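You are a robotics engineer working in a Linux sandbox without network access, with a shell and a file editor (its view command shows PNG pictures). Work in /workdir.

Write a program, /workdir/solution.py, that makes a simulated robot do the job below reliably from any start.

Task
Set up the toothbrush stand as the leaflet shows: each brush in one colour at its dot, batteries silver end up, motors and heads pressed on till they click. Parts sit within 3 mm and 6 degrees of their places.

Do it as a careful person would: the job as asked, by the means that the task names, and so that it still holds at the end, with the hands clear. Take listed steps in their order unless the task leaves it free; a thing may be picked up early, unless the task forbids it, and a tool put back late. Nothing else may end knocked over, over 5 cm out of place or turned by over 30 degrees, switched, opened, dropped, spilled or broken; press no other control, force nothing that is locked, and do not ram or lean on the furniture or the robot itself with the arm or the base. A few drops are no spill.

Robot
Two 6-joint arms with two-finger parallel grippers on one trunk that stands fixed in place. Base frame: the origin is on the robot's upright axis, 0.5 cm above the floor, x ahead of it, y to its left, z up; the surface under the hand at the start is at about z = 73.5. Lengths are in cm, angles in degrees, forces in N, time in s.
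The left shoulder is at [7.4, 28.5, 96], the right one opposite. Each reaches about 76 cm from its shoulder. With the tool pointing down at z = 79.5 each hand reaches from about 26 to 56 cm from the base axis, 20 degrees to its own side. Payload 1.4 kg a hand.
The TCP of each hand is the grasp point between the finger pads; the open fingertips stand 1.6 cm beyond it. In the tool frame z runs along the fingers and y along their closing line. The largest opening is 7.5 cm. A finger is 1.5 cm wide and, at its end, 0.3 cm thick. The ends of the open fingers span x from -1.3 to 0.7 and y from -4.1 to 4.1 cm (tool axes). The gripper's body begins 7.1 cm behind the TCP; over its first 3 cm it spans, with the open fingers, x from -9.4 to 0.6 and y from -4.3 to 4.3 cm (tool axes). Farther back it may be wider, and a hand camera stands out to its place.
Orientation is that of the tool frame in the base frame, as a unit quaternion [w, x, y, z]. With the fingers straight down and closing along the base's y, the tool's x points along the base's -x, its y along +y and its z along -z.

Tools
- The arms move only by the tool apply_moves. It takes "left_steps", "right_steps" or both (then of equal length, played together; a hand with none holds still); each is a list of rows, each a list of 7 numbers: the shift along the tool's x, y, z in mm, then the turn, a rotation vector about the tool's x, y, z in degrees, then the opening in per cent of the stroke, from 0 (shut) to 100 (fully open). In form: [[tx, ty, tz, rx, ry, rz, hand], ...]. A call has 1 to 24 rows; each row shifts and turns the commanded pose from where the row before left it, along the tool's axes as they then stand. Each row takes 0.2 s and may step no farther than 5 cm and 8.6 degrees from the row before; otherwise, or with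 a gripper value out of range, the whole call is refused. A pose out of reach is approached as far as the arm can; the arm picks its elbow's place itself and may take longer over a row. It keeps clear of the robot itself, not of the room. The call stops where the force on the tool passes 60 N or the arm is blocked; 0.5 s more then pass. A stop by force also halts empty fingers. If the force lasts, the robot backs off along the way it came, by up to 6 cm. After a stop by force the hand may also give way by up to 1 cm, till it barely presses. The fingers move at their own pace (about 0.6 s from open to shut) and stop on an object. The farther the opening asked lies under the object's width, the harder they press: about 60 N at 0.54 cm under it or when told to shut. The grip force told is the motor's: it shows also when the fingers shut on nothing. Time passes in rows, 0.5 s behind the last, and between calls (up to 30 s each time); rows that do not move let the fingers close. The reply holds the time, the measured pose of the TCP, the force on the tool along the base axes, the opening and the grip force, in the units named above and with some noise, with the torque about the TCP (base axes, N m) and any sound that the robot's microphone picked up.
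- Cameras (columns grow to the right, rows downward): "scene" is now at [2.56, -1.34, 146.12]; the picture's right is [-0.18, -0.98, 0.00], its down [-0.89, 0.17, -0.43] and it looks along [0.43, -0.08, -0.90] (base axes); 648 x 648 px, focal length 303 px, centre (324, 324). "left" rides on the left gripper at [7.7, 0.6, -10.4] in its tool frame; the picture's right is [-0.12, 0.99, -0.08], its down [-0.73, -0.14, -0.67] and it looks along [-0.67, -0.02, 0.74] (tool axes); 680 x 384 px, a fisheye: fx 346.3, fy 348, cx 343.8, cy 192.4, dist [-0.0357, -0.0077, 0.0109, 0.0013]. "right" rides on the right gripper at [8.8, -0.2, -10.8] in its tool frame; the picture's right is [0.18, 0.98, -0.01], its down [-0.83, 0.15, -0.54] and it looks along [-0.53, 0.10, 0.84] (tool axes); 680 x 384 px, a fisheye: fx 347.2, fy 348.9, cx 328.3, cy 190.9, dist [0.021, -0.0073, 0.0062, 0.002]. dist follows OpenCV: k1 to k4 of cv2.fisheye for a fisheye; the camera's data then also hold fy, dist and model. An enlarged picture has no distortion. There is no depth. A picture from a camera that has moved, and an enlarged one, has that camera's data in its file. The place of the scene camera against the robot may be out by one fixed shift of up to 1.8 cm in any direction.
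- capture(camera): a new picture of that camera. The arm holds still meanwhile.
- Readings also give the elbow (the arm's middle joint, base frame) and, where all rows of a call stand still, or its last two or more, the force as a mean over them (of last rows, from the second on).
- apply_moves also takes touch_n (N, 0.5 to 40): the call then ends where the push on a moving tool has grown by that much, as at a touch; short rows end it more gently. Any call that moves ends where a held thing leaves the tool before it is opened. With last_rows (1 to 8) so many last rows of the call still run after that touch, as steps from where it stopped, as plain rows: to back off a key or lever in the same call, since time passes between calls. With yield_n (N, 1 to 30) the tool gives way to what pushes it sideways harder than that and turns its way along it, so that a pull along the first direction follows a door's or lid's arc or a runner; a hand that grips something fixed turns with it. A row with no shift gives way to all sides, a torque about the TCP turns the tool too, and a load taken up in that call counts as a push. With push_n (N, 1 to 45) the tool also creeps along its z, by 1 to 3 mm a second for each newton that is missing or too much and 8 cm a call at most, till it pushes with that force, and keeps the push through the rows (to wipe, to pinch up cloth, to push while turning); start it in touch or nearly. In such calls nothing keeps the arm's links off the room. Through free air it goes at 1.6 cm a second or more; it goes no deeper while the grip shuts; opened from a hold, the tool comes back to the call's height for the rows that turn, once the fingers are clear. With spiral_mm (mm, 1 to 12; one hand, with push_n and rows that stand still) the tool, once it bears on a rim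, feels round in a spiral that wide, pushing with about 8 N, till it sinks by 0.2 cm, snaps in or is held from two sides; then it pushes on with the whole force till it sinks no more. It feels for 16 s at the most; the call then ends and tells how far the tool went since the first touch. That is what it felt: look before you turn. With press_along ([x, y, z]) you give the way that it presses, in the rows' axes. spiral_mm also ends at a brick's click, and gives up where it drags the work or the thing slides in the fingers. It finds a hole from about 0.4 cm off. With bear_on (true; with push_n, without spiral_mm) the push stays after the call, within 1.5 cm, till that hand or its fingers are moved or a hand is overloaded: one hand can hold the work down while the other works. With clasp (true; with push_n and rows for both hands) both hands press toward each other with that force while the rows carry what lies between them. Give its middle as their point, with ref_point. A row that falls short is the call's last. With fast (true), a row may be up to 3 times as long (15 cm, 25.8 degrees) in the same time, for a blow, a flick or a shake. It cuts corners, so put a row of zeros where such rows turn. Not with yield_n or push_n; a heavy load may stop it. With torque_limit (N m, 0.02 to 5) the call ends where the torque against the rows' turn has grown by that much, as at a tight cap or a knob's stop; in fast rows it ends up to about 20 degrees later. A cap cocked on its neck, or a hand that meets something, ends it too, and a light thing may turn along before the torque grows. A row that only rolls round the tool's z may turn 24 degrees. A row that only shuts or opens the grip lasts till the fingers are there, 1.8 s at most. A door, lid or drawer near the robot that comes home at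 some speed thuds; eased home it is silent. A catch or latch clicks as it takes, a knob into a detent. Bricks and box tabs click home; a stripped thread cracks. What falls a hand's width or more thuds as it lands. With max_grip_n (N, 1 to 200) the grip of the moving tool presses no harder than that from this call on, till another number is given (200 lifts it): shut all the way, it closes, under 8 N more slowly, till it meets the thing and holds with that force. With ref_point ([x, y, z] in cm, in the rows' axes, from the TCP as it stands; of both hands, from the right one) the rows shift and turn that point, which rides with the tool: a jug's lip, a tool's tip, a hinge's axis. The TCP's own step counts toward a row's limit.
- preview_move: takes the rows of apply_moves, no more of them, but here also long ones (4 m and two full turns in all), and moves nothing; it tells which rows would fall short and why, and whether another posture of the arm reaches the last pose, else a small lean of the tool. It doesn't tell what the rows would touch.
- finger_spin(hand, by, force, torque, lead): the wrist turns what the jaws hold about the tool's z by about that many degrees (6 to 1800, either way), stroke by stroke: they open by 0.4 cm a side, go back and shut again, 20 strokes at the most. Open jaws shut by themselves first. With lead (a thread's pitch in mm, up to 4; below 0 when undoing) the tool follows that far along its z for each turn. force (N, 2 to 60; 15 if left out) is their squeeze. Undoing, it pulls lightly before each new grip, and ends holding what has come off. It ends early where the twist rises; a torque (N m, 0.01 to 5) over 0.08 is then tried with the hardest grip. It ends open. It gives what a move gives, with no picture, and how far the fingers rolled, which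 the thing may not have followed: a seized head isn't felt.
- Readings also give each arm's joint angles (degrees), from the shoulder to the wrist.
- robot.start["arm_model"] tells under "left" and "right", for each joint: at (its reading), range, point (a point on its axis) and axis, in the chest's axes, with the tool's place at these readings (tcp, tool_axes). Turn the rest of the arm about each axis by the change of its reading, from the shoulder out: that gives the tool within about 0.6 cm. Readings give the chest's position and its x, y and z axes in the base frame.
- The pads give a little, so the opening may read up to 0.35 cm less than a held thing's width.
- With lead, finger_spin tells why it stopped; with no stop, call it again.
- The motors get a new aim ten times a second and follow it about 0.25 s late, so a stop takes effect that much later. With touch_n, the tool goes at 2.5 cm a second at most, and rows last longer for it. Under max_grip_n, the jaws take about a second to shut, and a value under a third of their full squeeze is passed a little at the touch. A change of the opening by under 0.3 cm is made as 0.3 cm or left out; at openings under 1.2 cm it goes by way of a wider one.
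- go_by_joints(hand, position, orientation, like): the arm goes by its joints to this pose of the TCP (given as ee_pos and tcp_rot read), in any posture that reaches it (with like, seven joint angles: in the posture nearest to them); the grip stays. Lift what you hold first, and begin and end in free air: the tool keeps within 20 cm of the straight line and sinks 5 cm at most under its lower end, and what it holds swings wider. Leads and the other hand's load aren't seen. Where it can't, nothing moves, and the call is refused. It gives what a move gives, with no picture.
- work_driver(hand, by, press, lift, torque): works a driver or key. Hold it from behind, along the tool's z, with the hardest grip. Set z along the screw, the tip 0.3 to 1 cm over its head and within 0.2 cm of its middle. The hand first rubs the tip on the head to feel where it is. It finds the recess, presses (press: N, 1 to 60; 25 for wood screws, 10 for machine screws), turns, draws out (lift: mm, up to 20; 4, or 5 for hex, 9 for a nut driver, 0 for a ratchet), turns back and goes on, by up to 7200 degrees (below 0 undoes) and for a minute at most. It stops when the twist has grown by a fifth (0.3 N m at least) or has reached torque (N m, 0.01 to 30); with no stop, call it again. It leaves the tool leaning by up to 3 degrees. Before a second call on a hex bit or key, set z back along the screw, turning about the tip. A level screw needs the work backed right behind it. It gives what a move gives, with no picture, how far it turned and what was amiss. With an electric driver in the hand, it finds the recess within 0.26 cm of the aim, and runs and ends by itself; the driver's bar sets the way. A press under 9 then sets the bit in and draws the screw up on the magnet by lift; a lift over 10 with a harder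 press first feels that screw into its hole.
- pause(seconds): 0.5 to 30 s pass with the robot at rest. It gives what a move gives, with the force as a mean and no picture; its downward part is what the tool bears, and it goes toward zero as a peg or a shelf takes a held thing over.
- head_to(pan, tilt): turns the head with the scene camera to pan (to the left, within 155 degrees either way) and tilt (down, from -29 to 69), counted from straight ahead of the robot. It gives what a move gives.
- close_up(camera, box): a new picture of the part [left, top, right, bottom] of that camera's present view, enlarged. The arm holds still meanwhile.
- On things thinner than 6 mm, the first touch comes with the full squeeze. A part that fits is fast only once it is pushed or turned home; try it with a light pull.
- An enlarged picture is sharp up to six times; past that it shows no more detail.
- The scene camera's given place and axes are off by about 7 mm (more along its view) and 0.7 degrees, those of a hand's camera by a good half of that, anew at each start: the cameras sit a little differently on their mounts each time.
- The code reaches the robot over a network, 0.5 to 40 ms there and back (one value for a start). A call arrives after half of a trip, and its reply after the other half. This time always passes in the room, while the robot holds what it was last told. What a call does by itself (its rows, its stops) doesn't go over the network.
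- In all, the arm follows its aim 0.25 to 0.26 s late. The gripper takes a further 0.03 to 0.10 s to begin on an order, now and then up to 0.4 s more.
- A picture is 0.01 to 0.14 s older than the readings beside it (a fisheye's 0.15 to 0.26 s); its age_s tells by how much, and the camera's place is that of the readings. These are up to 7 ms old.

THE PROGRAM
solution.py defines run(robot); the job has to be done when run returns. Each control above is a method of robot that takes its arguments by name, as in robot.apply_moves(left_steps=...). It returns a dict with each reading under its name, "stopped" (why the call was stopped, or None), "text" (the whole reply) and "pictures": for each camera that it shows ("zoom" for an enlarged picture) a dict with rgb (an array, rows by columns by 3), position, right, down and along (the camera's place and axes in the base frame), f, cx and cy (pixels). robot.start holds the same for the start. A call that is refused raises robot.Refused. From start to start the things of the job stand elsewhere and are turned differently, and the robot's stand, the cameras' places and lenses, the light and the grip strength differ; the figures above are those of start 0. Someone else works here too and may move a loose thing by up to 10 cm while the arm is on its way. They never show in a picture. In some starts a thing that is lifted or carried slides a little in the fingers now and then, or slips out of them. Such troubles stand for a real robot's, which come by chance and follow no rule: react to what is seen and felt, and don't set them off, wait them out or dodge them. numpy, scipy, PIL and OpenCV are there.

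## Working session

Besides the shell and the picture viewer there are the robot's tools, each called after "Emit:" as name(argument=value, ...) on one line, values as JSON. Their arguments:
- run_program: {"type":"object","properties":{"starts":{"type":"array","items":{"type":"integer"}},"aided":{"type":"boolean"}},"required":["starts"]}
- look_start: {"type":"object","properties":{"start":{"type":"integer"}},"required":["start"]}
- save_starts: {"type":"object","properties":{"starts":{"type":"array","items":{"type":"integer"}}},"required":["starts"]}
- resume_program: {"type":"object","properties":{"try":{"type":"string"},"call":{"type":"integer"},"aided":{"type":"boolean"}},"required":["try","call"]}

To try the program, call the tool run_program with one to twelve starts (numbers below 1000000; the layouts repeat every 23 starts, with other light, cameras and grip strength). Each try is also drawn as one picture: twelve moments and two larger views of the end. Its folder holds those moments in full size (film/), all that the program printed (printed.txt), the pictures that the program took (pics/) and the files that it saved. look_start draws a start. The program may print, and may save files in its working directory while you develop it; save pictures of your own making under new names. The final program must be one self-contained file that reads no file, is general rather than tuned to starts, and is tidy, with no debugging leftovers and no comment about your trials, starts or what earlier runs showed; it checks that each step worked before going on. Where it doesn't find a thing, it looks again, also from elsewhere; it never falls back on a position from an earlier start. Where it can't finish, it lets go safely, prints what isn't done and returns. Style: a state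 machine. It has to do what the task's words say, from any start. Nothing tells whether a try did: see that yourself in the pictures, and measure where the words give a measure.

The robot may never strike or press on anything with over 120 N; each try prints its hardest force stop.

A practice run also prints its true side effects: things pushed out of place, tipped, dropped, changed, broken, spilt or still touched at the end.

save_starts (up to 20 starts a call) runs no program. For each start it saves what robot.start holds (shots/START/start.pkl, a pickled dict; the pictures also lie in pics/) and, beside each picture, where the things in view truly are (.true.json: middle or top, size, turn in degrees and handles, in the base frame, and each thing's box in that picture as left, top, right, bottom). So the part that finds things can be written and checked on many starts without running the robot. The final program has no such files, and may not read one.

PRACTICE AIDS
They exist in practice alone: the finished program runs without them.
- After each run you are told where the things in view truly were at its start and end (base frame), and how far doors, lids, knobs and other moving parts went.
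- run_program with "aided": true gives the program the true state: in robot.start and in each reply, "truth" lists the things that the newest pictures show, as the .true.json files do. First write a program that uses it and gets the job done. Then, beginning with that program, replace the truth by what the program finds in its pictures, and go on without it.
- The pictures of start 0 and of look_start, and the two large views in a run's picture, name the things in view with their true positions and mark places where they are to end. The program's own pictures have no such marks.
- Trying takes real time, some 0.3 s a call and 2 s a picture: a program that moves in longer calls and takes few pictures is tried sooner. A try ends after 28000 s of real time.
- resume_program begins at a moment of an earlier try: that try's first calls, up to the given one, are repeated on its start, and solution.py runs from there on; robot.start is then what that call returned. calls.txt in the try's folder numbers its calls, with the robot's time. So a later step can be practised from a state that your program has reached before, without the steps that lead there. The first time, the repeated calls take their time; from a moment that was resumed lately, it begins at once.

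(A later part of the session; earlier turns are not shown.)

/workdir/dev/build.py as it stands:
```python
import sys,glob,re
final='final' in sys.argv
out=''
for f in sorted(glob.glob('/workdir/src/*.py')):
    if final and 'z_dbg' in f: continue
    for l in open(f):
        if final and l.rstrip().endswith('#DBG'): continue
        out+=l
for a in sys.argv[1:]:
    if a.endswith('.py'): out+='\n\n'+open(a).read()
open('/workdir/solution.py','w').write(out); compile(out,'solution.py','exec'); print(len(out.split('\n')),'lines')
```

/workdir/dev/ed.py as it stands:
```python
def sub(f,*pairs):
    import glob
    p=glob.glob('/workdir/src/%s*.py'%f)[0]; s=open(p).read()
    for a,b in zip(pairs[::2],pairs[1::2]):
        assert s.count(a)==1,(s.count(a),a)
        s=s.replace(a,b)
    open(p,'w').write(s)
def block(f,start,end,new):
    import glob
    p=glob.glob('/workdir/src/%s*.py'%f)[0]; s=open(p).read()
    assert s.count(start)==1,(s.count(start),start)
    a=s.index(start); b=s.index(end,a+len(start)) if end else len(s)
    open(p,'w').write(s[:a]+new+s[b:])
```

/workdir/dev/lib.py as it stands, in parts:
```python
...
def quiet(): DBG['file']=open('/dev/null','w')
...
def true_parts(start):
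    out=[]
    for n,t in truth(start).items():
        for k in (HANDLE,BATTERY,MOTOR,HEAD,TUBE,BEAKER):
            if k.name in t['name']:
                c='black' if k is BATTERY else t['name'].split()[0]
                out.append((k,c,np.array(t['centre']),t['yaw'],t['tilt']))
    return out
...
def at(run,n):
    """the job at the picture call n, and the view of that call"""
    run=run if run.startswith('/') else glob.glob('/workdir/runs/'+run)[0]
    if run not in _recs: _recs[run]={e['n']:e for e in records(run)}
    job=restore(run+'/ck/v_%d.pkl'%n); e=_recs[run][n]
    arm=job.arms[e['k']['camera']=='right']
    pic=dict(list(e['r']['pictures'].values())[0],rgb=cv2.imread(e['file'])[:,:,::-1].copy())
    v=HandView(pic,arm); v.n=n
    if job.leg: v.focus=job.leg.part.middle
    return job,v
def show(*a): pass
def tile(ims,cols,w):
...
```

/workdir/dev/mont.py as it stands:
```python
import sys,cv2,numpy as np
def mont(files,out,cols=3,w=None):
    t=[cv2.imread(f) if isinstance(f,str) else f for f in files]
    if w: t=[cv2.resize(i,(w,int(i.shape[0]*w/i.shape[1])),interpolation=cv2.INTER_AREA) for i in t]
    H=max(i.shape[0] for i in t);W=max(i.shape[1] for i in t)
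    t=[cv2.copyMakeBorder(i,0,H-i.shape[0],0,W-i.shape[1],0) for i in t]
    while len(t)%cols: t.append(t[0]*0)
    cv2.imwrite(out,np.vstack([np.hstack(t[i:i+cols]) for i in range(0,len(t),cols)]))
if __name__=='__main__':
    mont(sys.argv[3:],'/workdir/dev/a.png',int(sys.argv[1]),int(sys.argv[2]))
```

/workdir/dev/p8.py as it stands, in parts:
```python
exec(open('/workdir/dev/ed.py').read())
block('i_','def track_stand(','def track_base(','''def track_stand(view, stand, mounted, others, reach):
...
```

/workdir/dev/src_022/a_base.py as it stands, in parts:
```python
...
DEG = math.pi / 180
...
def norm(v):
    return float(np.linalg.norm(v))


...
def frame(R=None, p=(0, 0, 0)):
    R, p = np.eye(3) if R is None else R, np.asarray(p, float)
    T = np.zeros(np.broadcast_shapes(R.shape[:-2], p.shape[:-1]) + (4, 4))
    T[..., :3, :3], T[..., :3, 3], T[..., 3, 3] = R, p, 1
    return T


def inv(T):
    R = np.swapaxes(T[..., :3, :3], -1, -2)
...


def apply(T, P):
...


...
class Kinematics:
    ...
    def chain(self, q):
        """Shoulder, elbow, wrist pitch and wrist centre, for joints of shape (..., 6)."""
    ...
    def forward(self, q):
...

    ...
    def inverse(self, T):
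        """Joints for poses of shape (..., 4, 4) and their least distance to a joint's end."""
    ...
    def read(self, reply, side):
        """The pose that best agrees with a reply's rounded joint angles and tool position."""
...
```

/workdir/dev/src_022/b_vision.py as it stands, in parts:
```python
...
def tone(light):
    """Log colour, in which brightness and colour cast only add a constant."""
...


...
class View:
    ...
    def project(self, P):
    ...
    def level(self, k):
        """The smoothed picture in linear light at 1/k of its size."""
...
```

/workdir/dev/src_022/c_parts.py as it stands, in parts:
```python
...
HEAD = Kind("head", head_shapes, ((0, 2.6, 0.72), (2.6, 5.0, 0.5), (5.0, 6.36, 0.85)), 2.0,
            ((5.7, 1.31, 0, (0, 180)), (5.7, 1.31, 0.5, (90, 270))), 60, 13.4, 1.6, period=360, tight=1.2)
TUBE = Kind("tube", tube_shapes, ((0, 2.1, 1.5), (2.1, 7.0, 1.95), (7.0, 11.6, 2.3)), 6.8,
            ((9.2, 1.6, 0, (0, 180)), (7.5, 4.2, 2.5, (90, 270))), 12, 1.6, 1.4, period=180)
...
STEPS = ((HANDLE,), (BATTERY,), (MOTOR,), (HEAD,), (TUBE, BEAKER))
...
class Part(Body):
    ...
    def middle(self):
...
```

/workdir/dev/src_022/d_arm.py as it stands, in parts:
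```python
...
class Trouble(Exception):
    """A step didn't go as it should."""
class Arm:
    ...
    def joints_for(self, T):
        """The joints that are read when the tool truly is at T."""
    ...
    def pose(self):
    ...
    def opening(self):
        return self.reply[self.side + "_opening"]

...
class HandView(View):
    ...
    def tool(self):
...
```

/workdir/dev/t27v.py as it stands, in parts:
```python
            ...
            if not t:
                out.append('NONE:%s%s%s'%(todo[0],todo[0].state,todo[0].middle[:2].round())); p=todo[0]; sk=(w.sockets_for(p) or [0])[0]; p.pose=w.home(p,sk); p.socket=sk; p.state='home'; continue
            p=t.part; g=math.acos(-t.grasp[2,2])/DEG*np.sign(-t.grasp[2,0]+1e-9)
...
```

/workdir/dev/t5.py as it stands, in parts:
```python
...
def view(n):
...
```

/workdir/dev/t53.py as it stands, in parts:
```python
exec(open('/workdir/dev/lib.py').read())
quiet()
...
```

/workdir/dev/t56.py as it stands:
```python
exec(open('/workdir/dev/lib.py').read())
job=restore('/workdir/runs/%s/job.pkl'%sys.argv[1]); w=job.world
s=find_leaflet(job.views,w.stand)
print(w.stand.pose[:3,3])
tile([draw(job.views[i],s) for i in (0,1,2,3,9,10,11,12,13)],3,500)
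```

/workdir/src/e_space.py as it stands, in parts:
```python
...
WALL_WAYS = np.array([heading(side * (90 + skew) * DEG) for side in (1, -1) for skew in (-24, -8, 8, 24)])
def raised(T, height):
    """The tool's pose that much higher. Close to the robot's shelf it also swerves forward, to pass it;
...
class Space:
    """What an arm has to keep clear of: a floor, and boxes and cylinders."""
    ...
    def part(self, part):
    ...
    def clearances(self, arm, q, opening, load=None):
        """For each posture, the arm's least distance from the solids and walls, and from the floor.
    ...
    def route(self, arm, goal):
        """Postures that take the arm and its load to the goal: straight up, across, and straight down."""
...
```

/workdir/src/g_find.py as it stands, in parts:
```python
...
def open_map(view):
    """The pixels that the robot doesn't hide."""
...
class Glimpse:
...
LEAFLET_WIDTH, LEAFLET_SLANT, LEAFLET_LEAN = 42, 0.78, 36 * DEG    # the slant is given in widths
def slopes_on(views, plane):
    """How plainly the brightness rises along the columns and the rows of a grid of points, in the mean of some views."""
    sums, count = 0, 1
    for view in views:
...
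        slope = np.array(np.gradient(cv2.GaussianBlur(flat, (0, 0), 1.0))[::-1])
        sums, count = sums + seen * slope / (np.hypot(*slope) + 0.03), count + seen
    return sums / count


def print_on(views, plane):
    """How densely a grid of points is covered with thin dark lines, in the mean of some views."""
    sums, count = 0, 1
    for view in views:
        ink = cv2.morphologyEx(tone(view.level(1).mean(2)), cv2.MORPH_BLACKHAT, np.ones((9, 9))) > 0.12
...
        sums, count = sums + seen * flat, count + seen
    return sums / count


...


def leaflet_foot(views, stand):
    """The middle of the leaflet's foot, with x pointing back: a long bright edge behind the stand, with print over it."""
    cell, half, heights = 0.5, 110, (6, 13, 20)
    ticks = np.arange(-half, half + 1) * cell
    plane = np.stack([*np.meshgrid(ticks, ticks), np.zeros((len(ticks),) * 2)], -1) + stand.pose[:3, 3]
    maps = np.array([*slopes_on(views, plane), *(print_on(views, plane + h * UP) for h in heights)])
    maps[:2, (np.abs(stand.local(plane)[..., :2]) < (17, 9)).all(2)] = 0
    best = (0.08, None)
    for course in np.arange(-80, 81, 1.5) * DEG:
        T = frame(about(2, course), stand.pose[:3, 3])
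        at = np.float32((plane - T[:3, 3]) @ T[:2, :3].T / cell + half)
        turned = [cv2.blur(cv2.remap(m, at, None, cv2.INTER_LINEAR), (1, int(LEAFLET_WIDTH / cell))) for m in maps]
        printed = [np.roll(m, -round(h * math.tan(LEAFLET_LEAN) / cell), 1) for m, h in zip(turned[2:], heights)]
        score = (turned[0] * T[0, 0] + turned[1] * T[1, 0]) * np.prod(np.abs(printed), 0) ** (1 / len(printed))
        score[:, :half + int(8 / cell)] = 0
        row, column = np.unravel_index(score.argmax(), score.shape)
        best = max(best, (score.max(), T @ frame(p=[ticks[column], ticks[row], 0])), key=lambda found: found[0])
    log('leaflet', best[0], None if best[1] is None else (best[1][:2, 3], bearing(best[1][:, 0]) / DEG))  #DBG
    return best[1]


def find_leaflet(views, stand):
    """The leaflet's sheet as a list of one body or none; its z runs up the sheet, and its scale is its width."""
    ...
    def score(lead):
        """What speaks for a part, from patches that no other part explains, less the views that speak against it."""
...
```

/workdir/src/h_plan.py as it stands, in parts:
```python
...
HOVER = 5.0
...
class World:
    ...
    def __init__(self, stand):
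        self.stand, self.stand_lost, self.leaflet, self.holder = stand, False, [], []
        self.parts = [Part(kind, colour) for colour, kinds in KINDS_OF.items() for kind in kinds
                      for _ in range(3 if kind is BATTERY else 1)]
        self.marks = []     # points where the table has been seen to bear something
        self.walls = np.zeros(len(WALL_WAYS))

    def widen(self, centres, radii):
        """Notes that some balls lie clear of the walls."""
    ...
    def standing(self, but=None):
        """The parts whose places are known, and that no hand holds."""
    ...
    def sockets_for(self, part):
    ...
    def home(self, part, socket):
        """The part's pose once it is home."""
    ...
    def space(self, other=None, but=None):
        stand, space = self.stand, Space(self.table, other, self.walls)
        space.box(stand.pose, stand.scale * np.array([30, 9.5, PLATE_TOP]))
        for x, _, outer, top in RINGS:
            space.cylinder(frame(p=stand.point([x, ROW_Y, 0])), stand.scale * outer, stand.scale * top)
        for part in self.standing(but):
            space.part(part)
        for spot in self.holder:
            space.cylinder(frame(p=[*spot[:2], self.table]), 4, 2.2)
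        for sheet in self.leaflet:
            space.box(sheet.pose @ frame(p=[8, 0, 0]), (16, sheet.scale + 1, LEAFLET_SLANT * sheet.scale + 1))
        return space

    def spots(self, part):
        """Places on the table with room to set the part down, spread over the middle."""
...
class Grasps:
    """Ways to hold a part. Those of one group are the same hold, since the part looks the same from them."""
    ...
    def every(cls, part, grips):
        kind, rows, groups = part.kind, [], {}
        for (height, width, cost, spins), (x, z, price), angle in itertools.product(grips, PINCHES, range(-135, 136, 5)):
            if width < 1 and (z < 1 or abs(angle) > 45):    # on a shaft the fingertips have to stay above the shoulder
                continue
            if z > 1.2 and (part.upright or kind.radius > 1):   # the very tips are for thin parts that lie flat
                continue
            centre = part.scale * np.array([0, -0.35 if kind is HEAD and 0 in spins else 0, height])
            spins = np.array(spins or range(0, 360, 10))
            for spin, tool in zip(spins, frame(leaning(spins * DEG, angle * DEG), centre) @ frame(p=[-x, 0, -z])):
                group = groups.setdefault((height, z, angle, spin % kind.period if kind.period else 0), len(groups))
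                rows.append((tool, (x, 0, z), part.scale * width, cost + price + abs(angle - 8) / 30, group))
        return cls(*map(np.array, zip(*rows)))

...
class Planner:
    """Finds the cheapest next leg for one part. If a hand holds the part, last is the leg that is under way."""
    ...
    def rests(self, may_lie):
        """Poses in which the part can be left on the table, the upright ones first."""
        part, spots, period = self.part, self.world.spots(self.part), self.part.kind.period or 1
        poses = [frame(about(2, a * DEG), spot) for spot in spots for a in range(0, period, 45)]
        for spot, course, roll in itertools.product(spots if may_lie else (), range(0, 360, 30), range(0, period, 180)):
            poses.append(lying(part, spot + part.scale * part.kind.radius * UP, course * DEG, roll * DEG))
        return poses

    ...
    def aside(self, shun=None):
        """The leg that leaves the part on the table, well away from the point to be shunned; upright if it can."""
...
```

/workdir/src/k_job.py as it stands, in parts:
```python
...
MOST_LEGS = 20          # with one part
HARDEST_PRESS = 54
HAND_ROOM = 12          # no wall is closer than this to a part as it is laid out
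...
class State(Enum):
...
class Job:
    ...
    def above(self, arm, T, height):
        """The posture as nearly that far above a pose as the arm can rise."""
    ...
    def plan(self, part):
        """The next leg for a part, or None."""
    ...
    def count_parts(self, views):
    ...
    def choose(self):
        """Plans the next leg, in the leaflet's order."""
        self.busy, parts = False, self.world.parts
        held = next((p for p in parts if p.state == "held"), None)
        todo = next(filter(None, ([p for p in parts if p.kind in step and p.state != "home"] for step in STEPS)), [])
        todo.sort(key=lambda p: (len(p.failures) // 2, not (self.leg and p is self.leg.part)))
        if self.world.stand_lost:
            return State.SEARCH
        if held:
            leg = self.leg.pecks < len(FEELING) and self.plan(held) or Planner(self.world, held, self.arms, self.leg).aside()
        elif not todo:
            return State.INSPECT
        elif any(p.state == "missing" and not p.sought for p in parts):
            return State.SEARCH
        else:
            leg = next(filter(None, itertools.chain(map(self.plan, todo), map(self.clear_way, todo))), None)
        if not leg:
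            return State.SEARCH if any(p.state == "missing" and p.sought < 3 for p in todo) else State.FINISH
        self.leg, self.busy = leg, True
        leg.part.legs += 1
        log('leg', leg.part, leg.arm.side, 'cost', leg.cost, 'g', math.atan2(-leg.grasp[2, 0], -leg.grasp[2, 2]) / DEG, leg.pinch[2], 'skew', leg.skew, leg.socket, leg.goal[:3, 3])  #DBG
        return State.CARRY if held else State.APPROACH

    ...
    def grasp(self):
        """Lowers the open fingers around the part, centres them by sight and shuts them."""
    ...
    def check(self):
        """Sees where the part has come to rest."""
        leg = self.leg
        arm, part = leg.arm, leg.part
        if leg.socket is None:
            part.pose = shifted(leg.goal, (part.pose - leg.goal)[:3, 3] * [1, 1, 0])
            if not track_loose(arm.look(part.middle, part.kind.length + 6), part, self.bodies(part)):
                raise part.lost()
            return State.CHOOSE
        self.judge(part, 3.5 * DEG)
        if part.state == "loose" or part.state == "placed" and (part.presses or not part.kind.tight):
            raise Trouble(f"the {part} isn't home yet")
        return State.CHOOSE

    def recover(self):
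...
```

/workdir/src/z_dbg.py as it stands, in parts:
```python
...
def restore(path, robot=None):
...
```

View /workdir/dev/a.png

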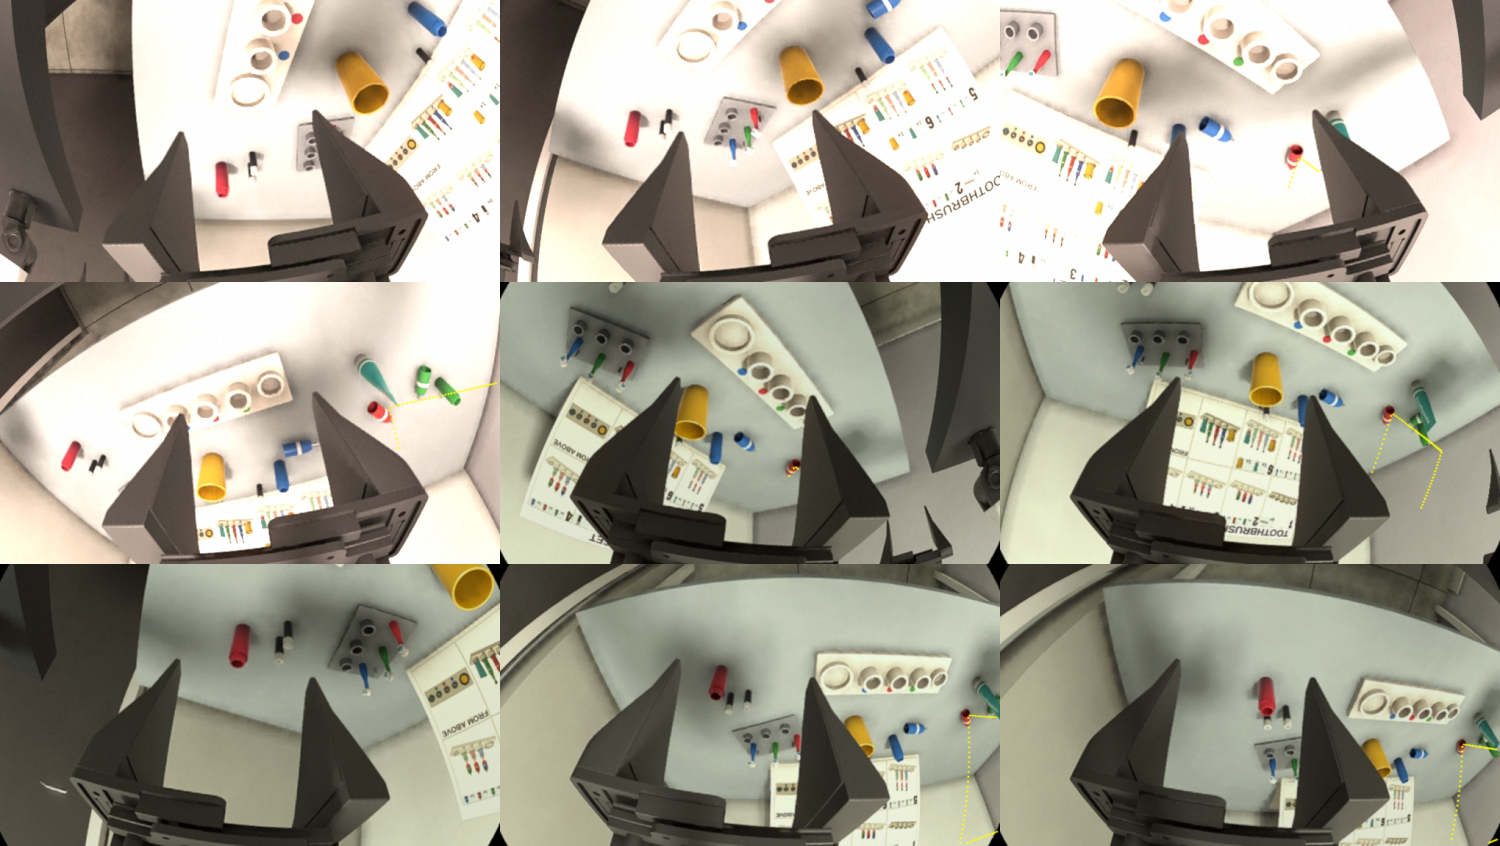

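```bash
cd /workdir && cat > dev/p9.py <<'E'
exec(open('/workdir/dev/ed.py').read())
sub('g_','''        flat, seen = spread_on(view, tone(view.level(1).mean(2)), plane)
''','''        glare = cv2.erode(view.rgb.min(2), np.ones((9, 9))) >= 235
        flat, seen = spread_on(plane, view, tone(view.level(1).mean(2)), open_map(view) & ~glare)
''','''        flat, seen = spread_on(view, np.minimum(cv2.GaussianBlur(np.float32(ink), (0, 0), view.f[0] / 30) * 7, 1), plane)
''','''        density = np.minimum(cv2.GaussianBlur(np.float32(ink), (0, 0), view.f[0] / 30) * 7, 1)
        flat, seen = spread_on(plane, view, density, open_map(view))
''','''def spread_on(view, image, plane):
    """What an image of the view shows at a grid of points, and which of them it shows at all."""
    usable = np.float32(open_map(view) & (cv2.erode(view.rgb.min(2), np.ones((9, 9))) < 235))
    uv = view.project(plane).astype(np.float32)
    return cv2.remap(image, uv, None, cv2.INTER_LINEAR), cv2.erode(cv2.remap(usable, uv, None, cv2.INTER_NEAREST), np.ones((5, 5)))
''','''def spread_on(plane, view, image, usable):
    """What an image of the view shows at a grid of points, and which of them fall on its usable pixels."""
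    uv = view.project(plane).astype(np.float32)
    seen = cv2.remap(np.float32(usable), uv, None, cv2.INTER_NEAREST)
    return cv2.remap(image, uv, None, cv2.INTER_LINEAR), cv2.erode(seen, np.ones((5, 5)))
''','''        score[:, :half + int(8 / cell)] = 0
''','''        score *= (ticks > 8) / (1 + (ticks[:, None] / 25) ** 4)
''')
E
python3 dev/p9.py; (python3 dev/t53.py '020*' & python3 dev/t53.py '022*'; wait) | awk '{print $1,$(NF-3),$(NF-2)}' | tr '\n' ';'; python3 dev/t56.py 020_start3
```

```text
022_start12 -0.4 1.9;022_start13 -0.3 0.6;022_start14 1.8 0.9;022_start15 -0.4 0.5;022_start16 0.6 0.4;022_start17 3.1 -0.4;022_start18 0.5 0.6;022_start19 0.4 -0.0;022_start20 -0.2 1.3;022_start22 0.6 1.0;/020_start0 0.9 0.1;/020_start1 1.1 -0.9;/020_start2 -0.4 0.9;/020_start3 -0.1 0.3;/020_start4 -0.8 1.6;/020_start5 -0.7 1.4;/020_start6 -0.2 1.0;/020_start7 -0.1 1.3;/020_start8 -0.6 1.3;/020_start9 0.7 -0.2;020_start10 -0.5 1.6;020_start11 1.4 -0.3;[0] leaflet 0.18 (array([72.01,  9.52]), 8.5)
[0] sheet -21.00 23.40 0.69473475 0.45444673 -0.240288
[42.39  8.13 74.27]
```

```bash
cd /workdir && cat > dev/t57.py <<'E'
# dry run of the planner and the router from a run's job.pkl (parts at their true places if missing)
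exec(open('/workdir/dev/lib.py').read())
quiet()
def put(arm,q): arm.reading=arm.aim=arm.kin.forward(arm.joints_for(arm.kin.forward(q)))
for run in sys.argv[1:]:
    s=int(run.split('start')[1]); job=restore('/workdir/runs/%s/job.pkl'%run); w=job.world; t0=time.time(); out=[]
    w.leaflet=find_leaflet(job.views,w.stand)
    for p in w.parts: p.state='missing'; p.legs=p.presses=0
    job.count_parts(job.views); job.views=[]
    for p in w.parts:
        if p.state=='missing':
            out.append('MISSING %s'%p)
            k,c,m,yaw,tilt=next(x for x in true_parts(s) if x[0] is p.kind and x[1]==p.colour); p.scale=w.stand.scale; p.state='loose'; p.pose=frame(p=[*m[:2],w.table])
    for step in STEPS:
        for _ in range(14):
            todo=[p for p in w.parts if p.kind in step and p.state in('loose','placed')]
            if not todo: break
            t=next(filter(None,itertools.chain(map(job.plan,todo),map(job.clear_way,todo))),None)
            if not t:
                out.append('NONE:%s%s'%(todo[0],todo[0].middle[:2].round())); p=todo[0]; sk=(w.sockets_for(p) or [0])[0]; p.pose=w.home(p,sk); p.socket=sk; p.state='home'; continue
            p,arm=t.part,t.arm; arm.gap=t.span+1; arm.reply[arm.side+'_opening']=arm.gap
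            r=w.space(arm.other).route(arm,job.above(arm,t.start,7))
            if t.cost>3 or t.socket is None or r is None: out.append('%s%s/%.0f%s%s'%(p.kind.name[:2],arm.side[0].upper(),t.cost,'' if t.socket is not None else '>' if t.goal[2,2]>.9 else '>_','NOROUTE'*(r is None)))
            p.pose=t.goal
            if t.socket is not None: p.pose=w.home(p,t.socket); p.socket=t.socket; p.state='home'
    print(run,'%.0fs'%(time.time()-t0),*out,resource.getrusage(0).ru_maxrss//1024,flush=True)
E
python3 dev/t57.py 022_start12 & python3 dev/t57.py 022_start19; wait
```

```text
022_start19 41s moR/10> moL/11> heR/3 230
022_start12 66s NONE:blue handle[70. 46.] moL/17>_ moL/8> moL/16>_ moL/8> heL/4 heR/7> heR/7 tuL/7> 234
```

```bash
cd /workdir && cat > dev/t58.py <<'E'
exec(open('/workdir/dev/lib.py').read())
job=restore('/workdir/runs/022_start12/job.pkl'); w=job.world; w.leaflet=find_leaflet(job.views,w.stand); quiet()
job.count_parts(job.views)
p=next(p for p in w.parts if str(p)=='blue handle'); print(p.middle, apply(inv(w.leaflet[0].pose),p.middle), w.leaflet[0].scale/2)
tube=next(p for p in w.parts if p.kind is TUBE); arm=job.arms[0]
for name in('tube','notube','nowall'):
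    if name=='notube': tube.state='missing'
    if name=='nowall': w.walls=w.walls+50
    pl=Planner(w,p,job.arms,None); g=Grasps.every(p,p.kind.grips+((6.7,2.14,0,None),)); T=p.pose@g.tool; q,room=arm.kin.inverse(T); hi,ra=arm.kin.inverse(raised(T,HOVER))
    ok=np.flatnonzero((room>3*DEG)&(ra>DEG)&(np.abs(T[:,2,1])<.4))
    so,fl=pl.spaces[arm].clearances(arm,q[ok],g.width[0]+1); print(name,len(ok))
    for k in np.argsort(-np.minimum(so,fl))[:4]:
        i=ok[k]; print('  floor %.2f solids %.2f room %.1f above %.1f tilt %.2f pinch %.1f w %.1f'%(fl[k],so[k],room[i]/DEG,ra[i]/DEG,T[i,2,1],g.pinch[i,2],g.width[i]),(q[i]/DEG).round())
print([(str(o),round(norm(o.middle-p.middle))) for o in sorted(w.standing(p),key=lambda o:norm(o.middle-p.middle))[:3]]); print(job.plan(p)); tube.state='loose'
print(Planner(w,tube,job.arms,None).aside(p.middle))
E
python3 dev/t58.py | cut -c1-200
```

```text
[0] leaflet 0.44 (array([61.61, 20.  ]), 14.500000000000002)
[0] sheet -21.00 20.40 0.8454962 0.45164993 -0.39384624
[69.54 46.3  76.73] [ 9.47 23.78 11.23] 20.70000000000005
tube 760
  floor 0.73 solids -0.07 room 26.1 above 26.3 tilt -0.00 pinch 1.1 w 2.1 [ 21.  62.  79. -28.  29.  12.]
  floor 0.41 solids -0.40 room 25.7 above 25.9 tilt -0.00 pinch 0.7 w 2.1 [ 21.  63.  78. -28.  29.  12.]
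  floor 2.06 solids -0.48 room 24.4 above 24.2 tilt -0.00 pinch 1.1 w 2.1 [ 21.  62.  75. -18.  28.  14.]
  floor -0.57 solids -0.38 room 27.3 above 27.9 tilt -0.00 pinch 1.1 w 2.1 [ 22.  64.  82. -38.  31.   9.]
notube 760
  floor 0.73 solids -0.02 room 26.1 above 26.3 tilt -0.00 pinch 1.1 w 2.1 [ 21.  62.  79. -28.  29.  12.]
  floor 0.41 solids -0.40 room 25.7 above 25.9 tilt -0.00 pinch 0.7 w 2.1 [ 21.  63.  78. -28.  29.  12.]
  floor 2.06 solids -0.48 room 24.4 above 24.2 tilt -0.00 pinch 1.1 w 2.1 [ 21.  62.  75. -18.  28.  14.]
  floor -0.57 solids 0.31 room 27.3 above 27.9 tilt -0.00 pinch 1.1 w 2.1 [ 22.  64.  82. -38.  31.   9.]
nowall 760
  floor 0.73 solids 0.79 room 8.9 above 8.3 tilt -0.00 pinch 1.1 w 2.1 [27. 80. 36. 16. 60. 38.]
  floor 0.73 solids 0.59 room 18.3 above 18.2 tilt -0.00 pinch 1.1 w 2.1 [25. 70. 59. -7. 51. 26.]
  floor 2.06 solids 0.57 room 15.9 above 15.3 tilt -0.00 pinch 1.1 w 2.1 [25. 71. 54.  4. 48. 31.]
  floor 0.73 solids 0.44 room 23.1 above 23.1 tilt -0.00 pinch 1.1 w 2.1 [ 24.  65.  71. -20.  40.  18.]
[('green motor', 27), ('battery', 29), ('blue motor', 38)]
Transfer(cost=np.float64(6.721831443045106), part=<__main__.Part object at 0x7fa9df958440>, arm=<__main__.Arm object at 0x7fa9e02b7b60>, grasp=array([[-0.37,  0.5 ,  0.78, -0.9 ],
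       [ 0.21,  0.87, -0.45,  0.52],
       [-0.91,  0.  , -0.42,  5.25],
       [ 0.  ,  0.  ,  0.  ,  1.  ]]), pinch=array([-0.1,  0. ,  1.1]), width=np.float64(2.6316436239453207), goal=array([[ 0.29, -0.96, -0.  , 33.91],
       [ 0.96,  0.29,  0.  , 25.34],
       [-0.  ,  0.  ,  1.  , 74.77],
       [ 0.  ,  0.  ,  0.  ,  1.  ]]), socket=0, skew=np.float64(0.0), pecks=0, unsure=None)
Transfer(cost=np.float64(1.0065822120814971), part=<__main__.Part object at 0x7fa9dfa74750>, arm=<__main__.Arm object at 0x7fa9e02b7b60>, grasp=array([[-0.94,  0.  ,  0.34, -0.48],
       [ 0.  ,  1.  ,  0.  ,  0.  ],
       [-0.34,  0.  , -0.94,  9.11],
       [ 0.  ,  0.  ,  0.  ,  1.  ]]), pinch=array([-0.4,  0. ,  0.3]), width=np.float64(1.5594925178935233), goal=array([[ 1.  ,  0.  ,  0.  , 44.  ],
       [ 0.  ,  1.  ,  0.  , 28.  ],
       [ 0.  ,  0.  ,  1.  , 73.21],
       [ 0.  ,  0.  ,  0.  ,  1.  ]]), socket=None, skew=np.float64(0.0), pecks=0, unsure=None)
```

```bash
cd /workdir && cat > dev/p10.py <<'E'
exec(open('/workdir/dev/ed.py').read())
sub('h_','''        self.walls = np.zeros(len(WALL_WAYS))
''','''        self.walls = np.zeros(len(WALL_WAYS))
        self.daring = 0     # how much of the margin to the walls and the leaflet is given up, to get at a part
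''','Space(self.table, other, self.walls)','Space(self.table, other, self.walls + 4 * self.daring)',
'(16, sheet.scale + 1, LEAFLET_SLANT','(16, sheet.scale + 1.5 - self.daring, LEAFLET_SLANT',
'-0.35 if kind is HEAD and 0 in spins else 0','-0.35 if kind is HEAD and spins == (0, 180) else 0')
sub('c_','''(5.7, 1.31, 0.5, (90, 270))), 60, 13.4, 1.6, period''','''(5.7, 1.31, 0.5, (90, 270)), (1.4, 1.43, 4, None)), 60, 13.4, 1.6,
            period''')
sub('k_','''        if not leg:
            return State.SEARCH if any(p.state == "missing" and p.sought < 3 for p in todo) else State.FINISH
''','''        if not leg and any(p.state == "missing" and p.sought < 3 for p in todo):
            return State.SEARCH
        if not leg:
            self.world.daring += 1
            return State.CHOOSE if self.world.daring <= MOST_DARING else State.FINISH
''','''HARDEST_PRESS = 54''','''MOST_DARING = 4
HARDEST_PRESS = 54''','''            raise Trouble(f"the {part} isn't home yet")
''','''            raise Trouble(f"the {part} isn't home yet")
        self.world.daring = 0
''')
sub('z_','''    return job
''','''    if w: w.__dict__.setdefault('daring', 0)
    return job
''')
E
python3 dev/p10.py && python3 dev/build.py && sed -i 's/^            t=next(filter(None,itertools.chain(map(job.plan,todo),map(job.clear_way,todo))),None)$/            for w.daring in range(5):\n                t=next(filter(None,itertools.chain(map(job.plan,todo),map(job.clear_way,todo))),None)\n                if t: break\n            if w.daring: out.append("dare%d"%w.daring)/' dev/t57.py && (python3 dev/t57.py 022_start12 & python3 - <<'E'
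exec(open('/workdir/dev/lib.py').read())
job=restore('/workdir/runs/022_start15/ck/ck_797.pkl'); w=job.world
p=job.leg.part; t0=time.time(); t=job.plan(p); print(p.pose.round(2), t and (t.cost,t.width,t.goal[:3,2:]),time.time()-t0)
E
wait)
```

```text
2790 lines
[[-0.99 -0.02  0.14 38.41]
 [ 0.14  0.03  0.99  3.08]
 [-0.03  1.   -0.03 73.76]
 [ 0.    0.    0.    1.  ]] None 45.92586946487427
022_start12 81s dare2 haL/5 moL/17>_ moL/8> moL/16>_ moL/8> heL/4 heR/7> heR/7 tuL/7> 231
```

```bash
cd /workdir && python3 - <<'E'
exec(open('/workdir/dev/lib.py').read())
job=restore('/workdir/runs/022_start15/ck/ck_797.pkl'); w=job.world
p=job.leg.part; pl=Planner(w,p,job.arms,job.leg); g=pl.every; print(len(g.tool),pl.skew,w.table,p.middle)
for arm,t in pl.takes.items():
    print(arm.side,np.isfinite(t).sum())
    for i in np.argsort(t)[:6]:
        if np.isfinite(t[i]): print('  ',round(t[i],1), round(math.acos(-g.tool[i][2,2])/DEG), g.pinch[i,2], round(g.width[i],2), (p.pose@g.tool[i])[:3,2])
E
```

```text
8800 0.0 73.12132201224308 [38.83  5.99 73.68]
left 16
   7.0 85 1.35 1.21 [ 0.01 -0.12 -0.99]
   7.2 80 1.35 1.21 [-0.   -0.2  -0.98]
   7.2 90 1.35 1.21 [ 0.02 -0.03 -1.  ]
   7.3 75 1.35 1.21 [-0.01 -0.29 -0.96]
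   7.8 95 1.35 1.21 [ 0.04  0.06 -1.  ]
   9.8 100 1.35 1.21 [ 0.05  0.14 -0.99]
right 10
   7.4 100 1.35 1.21 [ 0.05  0.14 -0.99]
   7.6 105 1.35 1.21 [ 0.06  0.23 -0.97]
   9.6 95 1.35 1.21 [ 0.04  0.06 -1.  ]
   10.2 95 1.35 1.32 [ 0.04  0.06 -1.  ]
   10.3 100 1.35 1.32 [ 0.05  0.14 -0.99]
   10.4 90 1.35 1.32 [ 0.02 -0.03 -1.  ]
```

```bash
cd /workdir && cat > dev/p11.py <<'E'
exec(open('/workdir/dev/ed.py').read())
sub('h_','''        for spot, course, roll in itertools.product(spots if may_lie else (), range(0, 360, 30), range(0, period, 180)):
''','''        rolls = (0, 90, 180, 270) if part.kind is HEAD else (0,)
        for spot, course, roll in itertools.product(spots[:20 // len(rolls) + 3] if may_lie else (), range(0, 360, 30), rolls):
''')
E
python3 dev/p11.py && python3 dev/build.py && python3 - <<'E'
exec(open('/workdir/dev/lib.py').read())
job=restore('/workdir/runs/022_start15/ck/ck_797.pkl'); w=job.world
p=job.leg.part
for _ in range(4):
    t0=time.time(); t=job.plan(p); print(t and (t.arm.side,t.cost,t.width,t.pinch[2],math.acos(-t.grasp[2,2])/DEG,t.goal[:3,2],t.goal[:3,3]),time.time()-t0)
    if not t or t.socket is not None: break
    p.pose=t.goal
E
```

```text
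2791 lines
('left', np.float64(25.774277316468453), np.float64(1.2087788250321463), np.float64(1.35), 75.00000000000001, array([-1.,  0.,  0.]), array([53.85, 38.  , 73.79])) 36.34211301803589
('left', np.float64(12.98454098947493), np.float64(1.2087788250321463), np.float64(1.35), 44.999999999999986, array([-0., -0.,  1.]), array([46.  , 20.  , 73.12])) 25.885799646377563
('left', np.float64(2.0352951963319335), np.float64(1.2087788250321463), np.float64(0.3), 25.000000000000004, array([-0.,  0.,  1.]), array([45.85,  4.65, 85.49])) 0.3031198978424072
```

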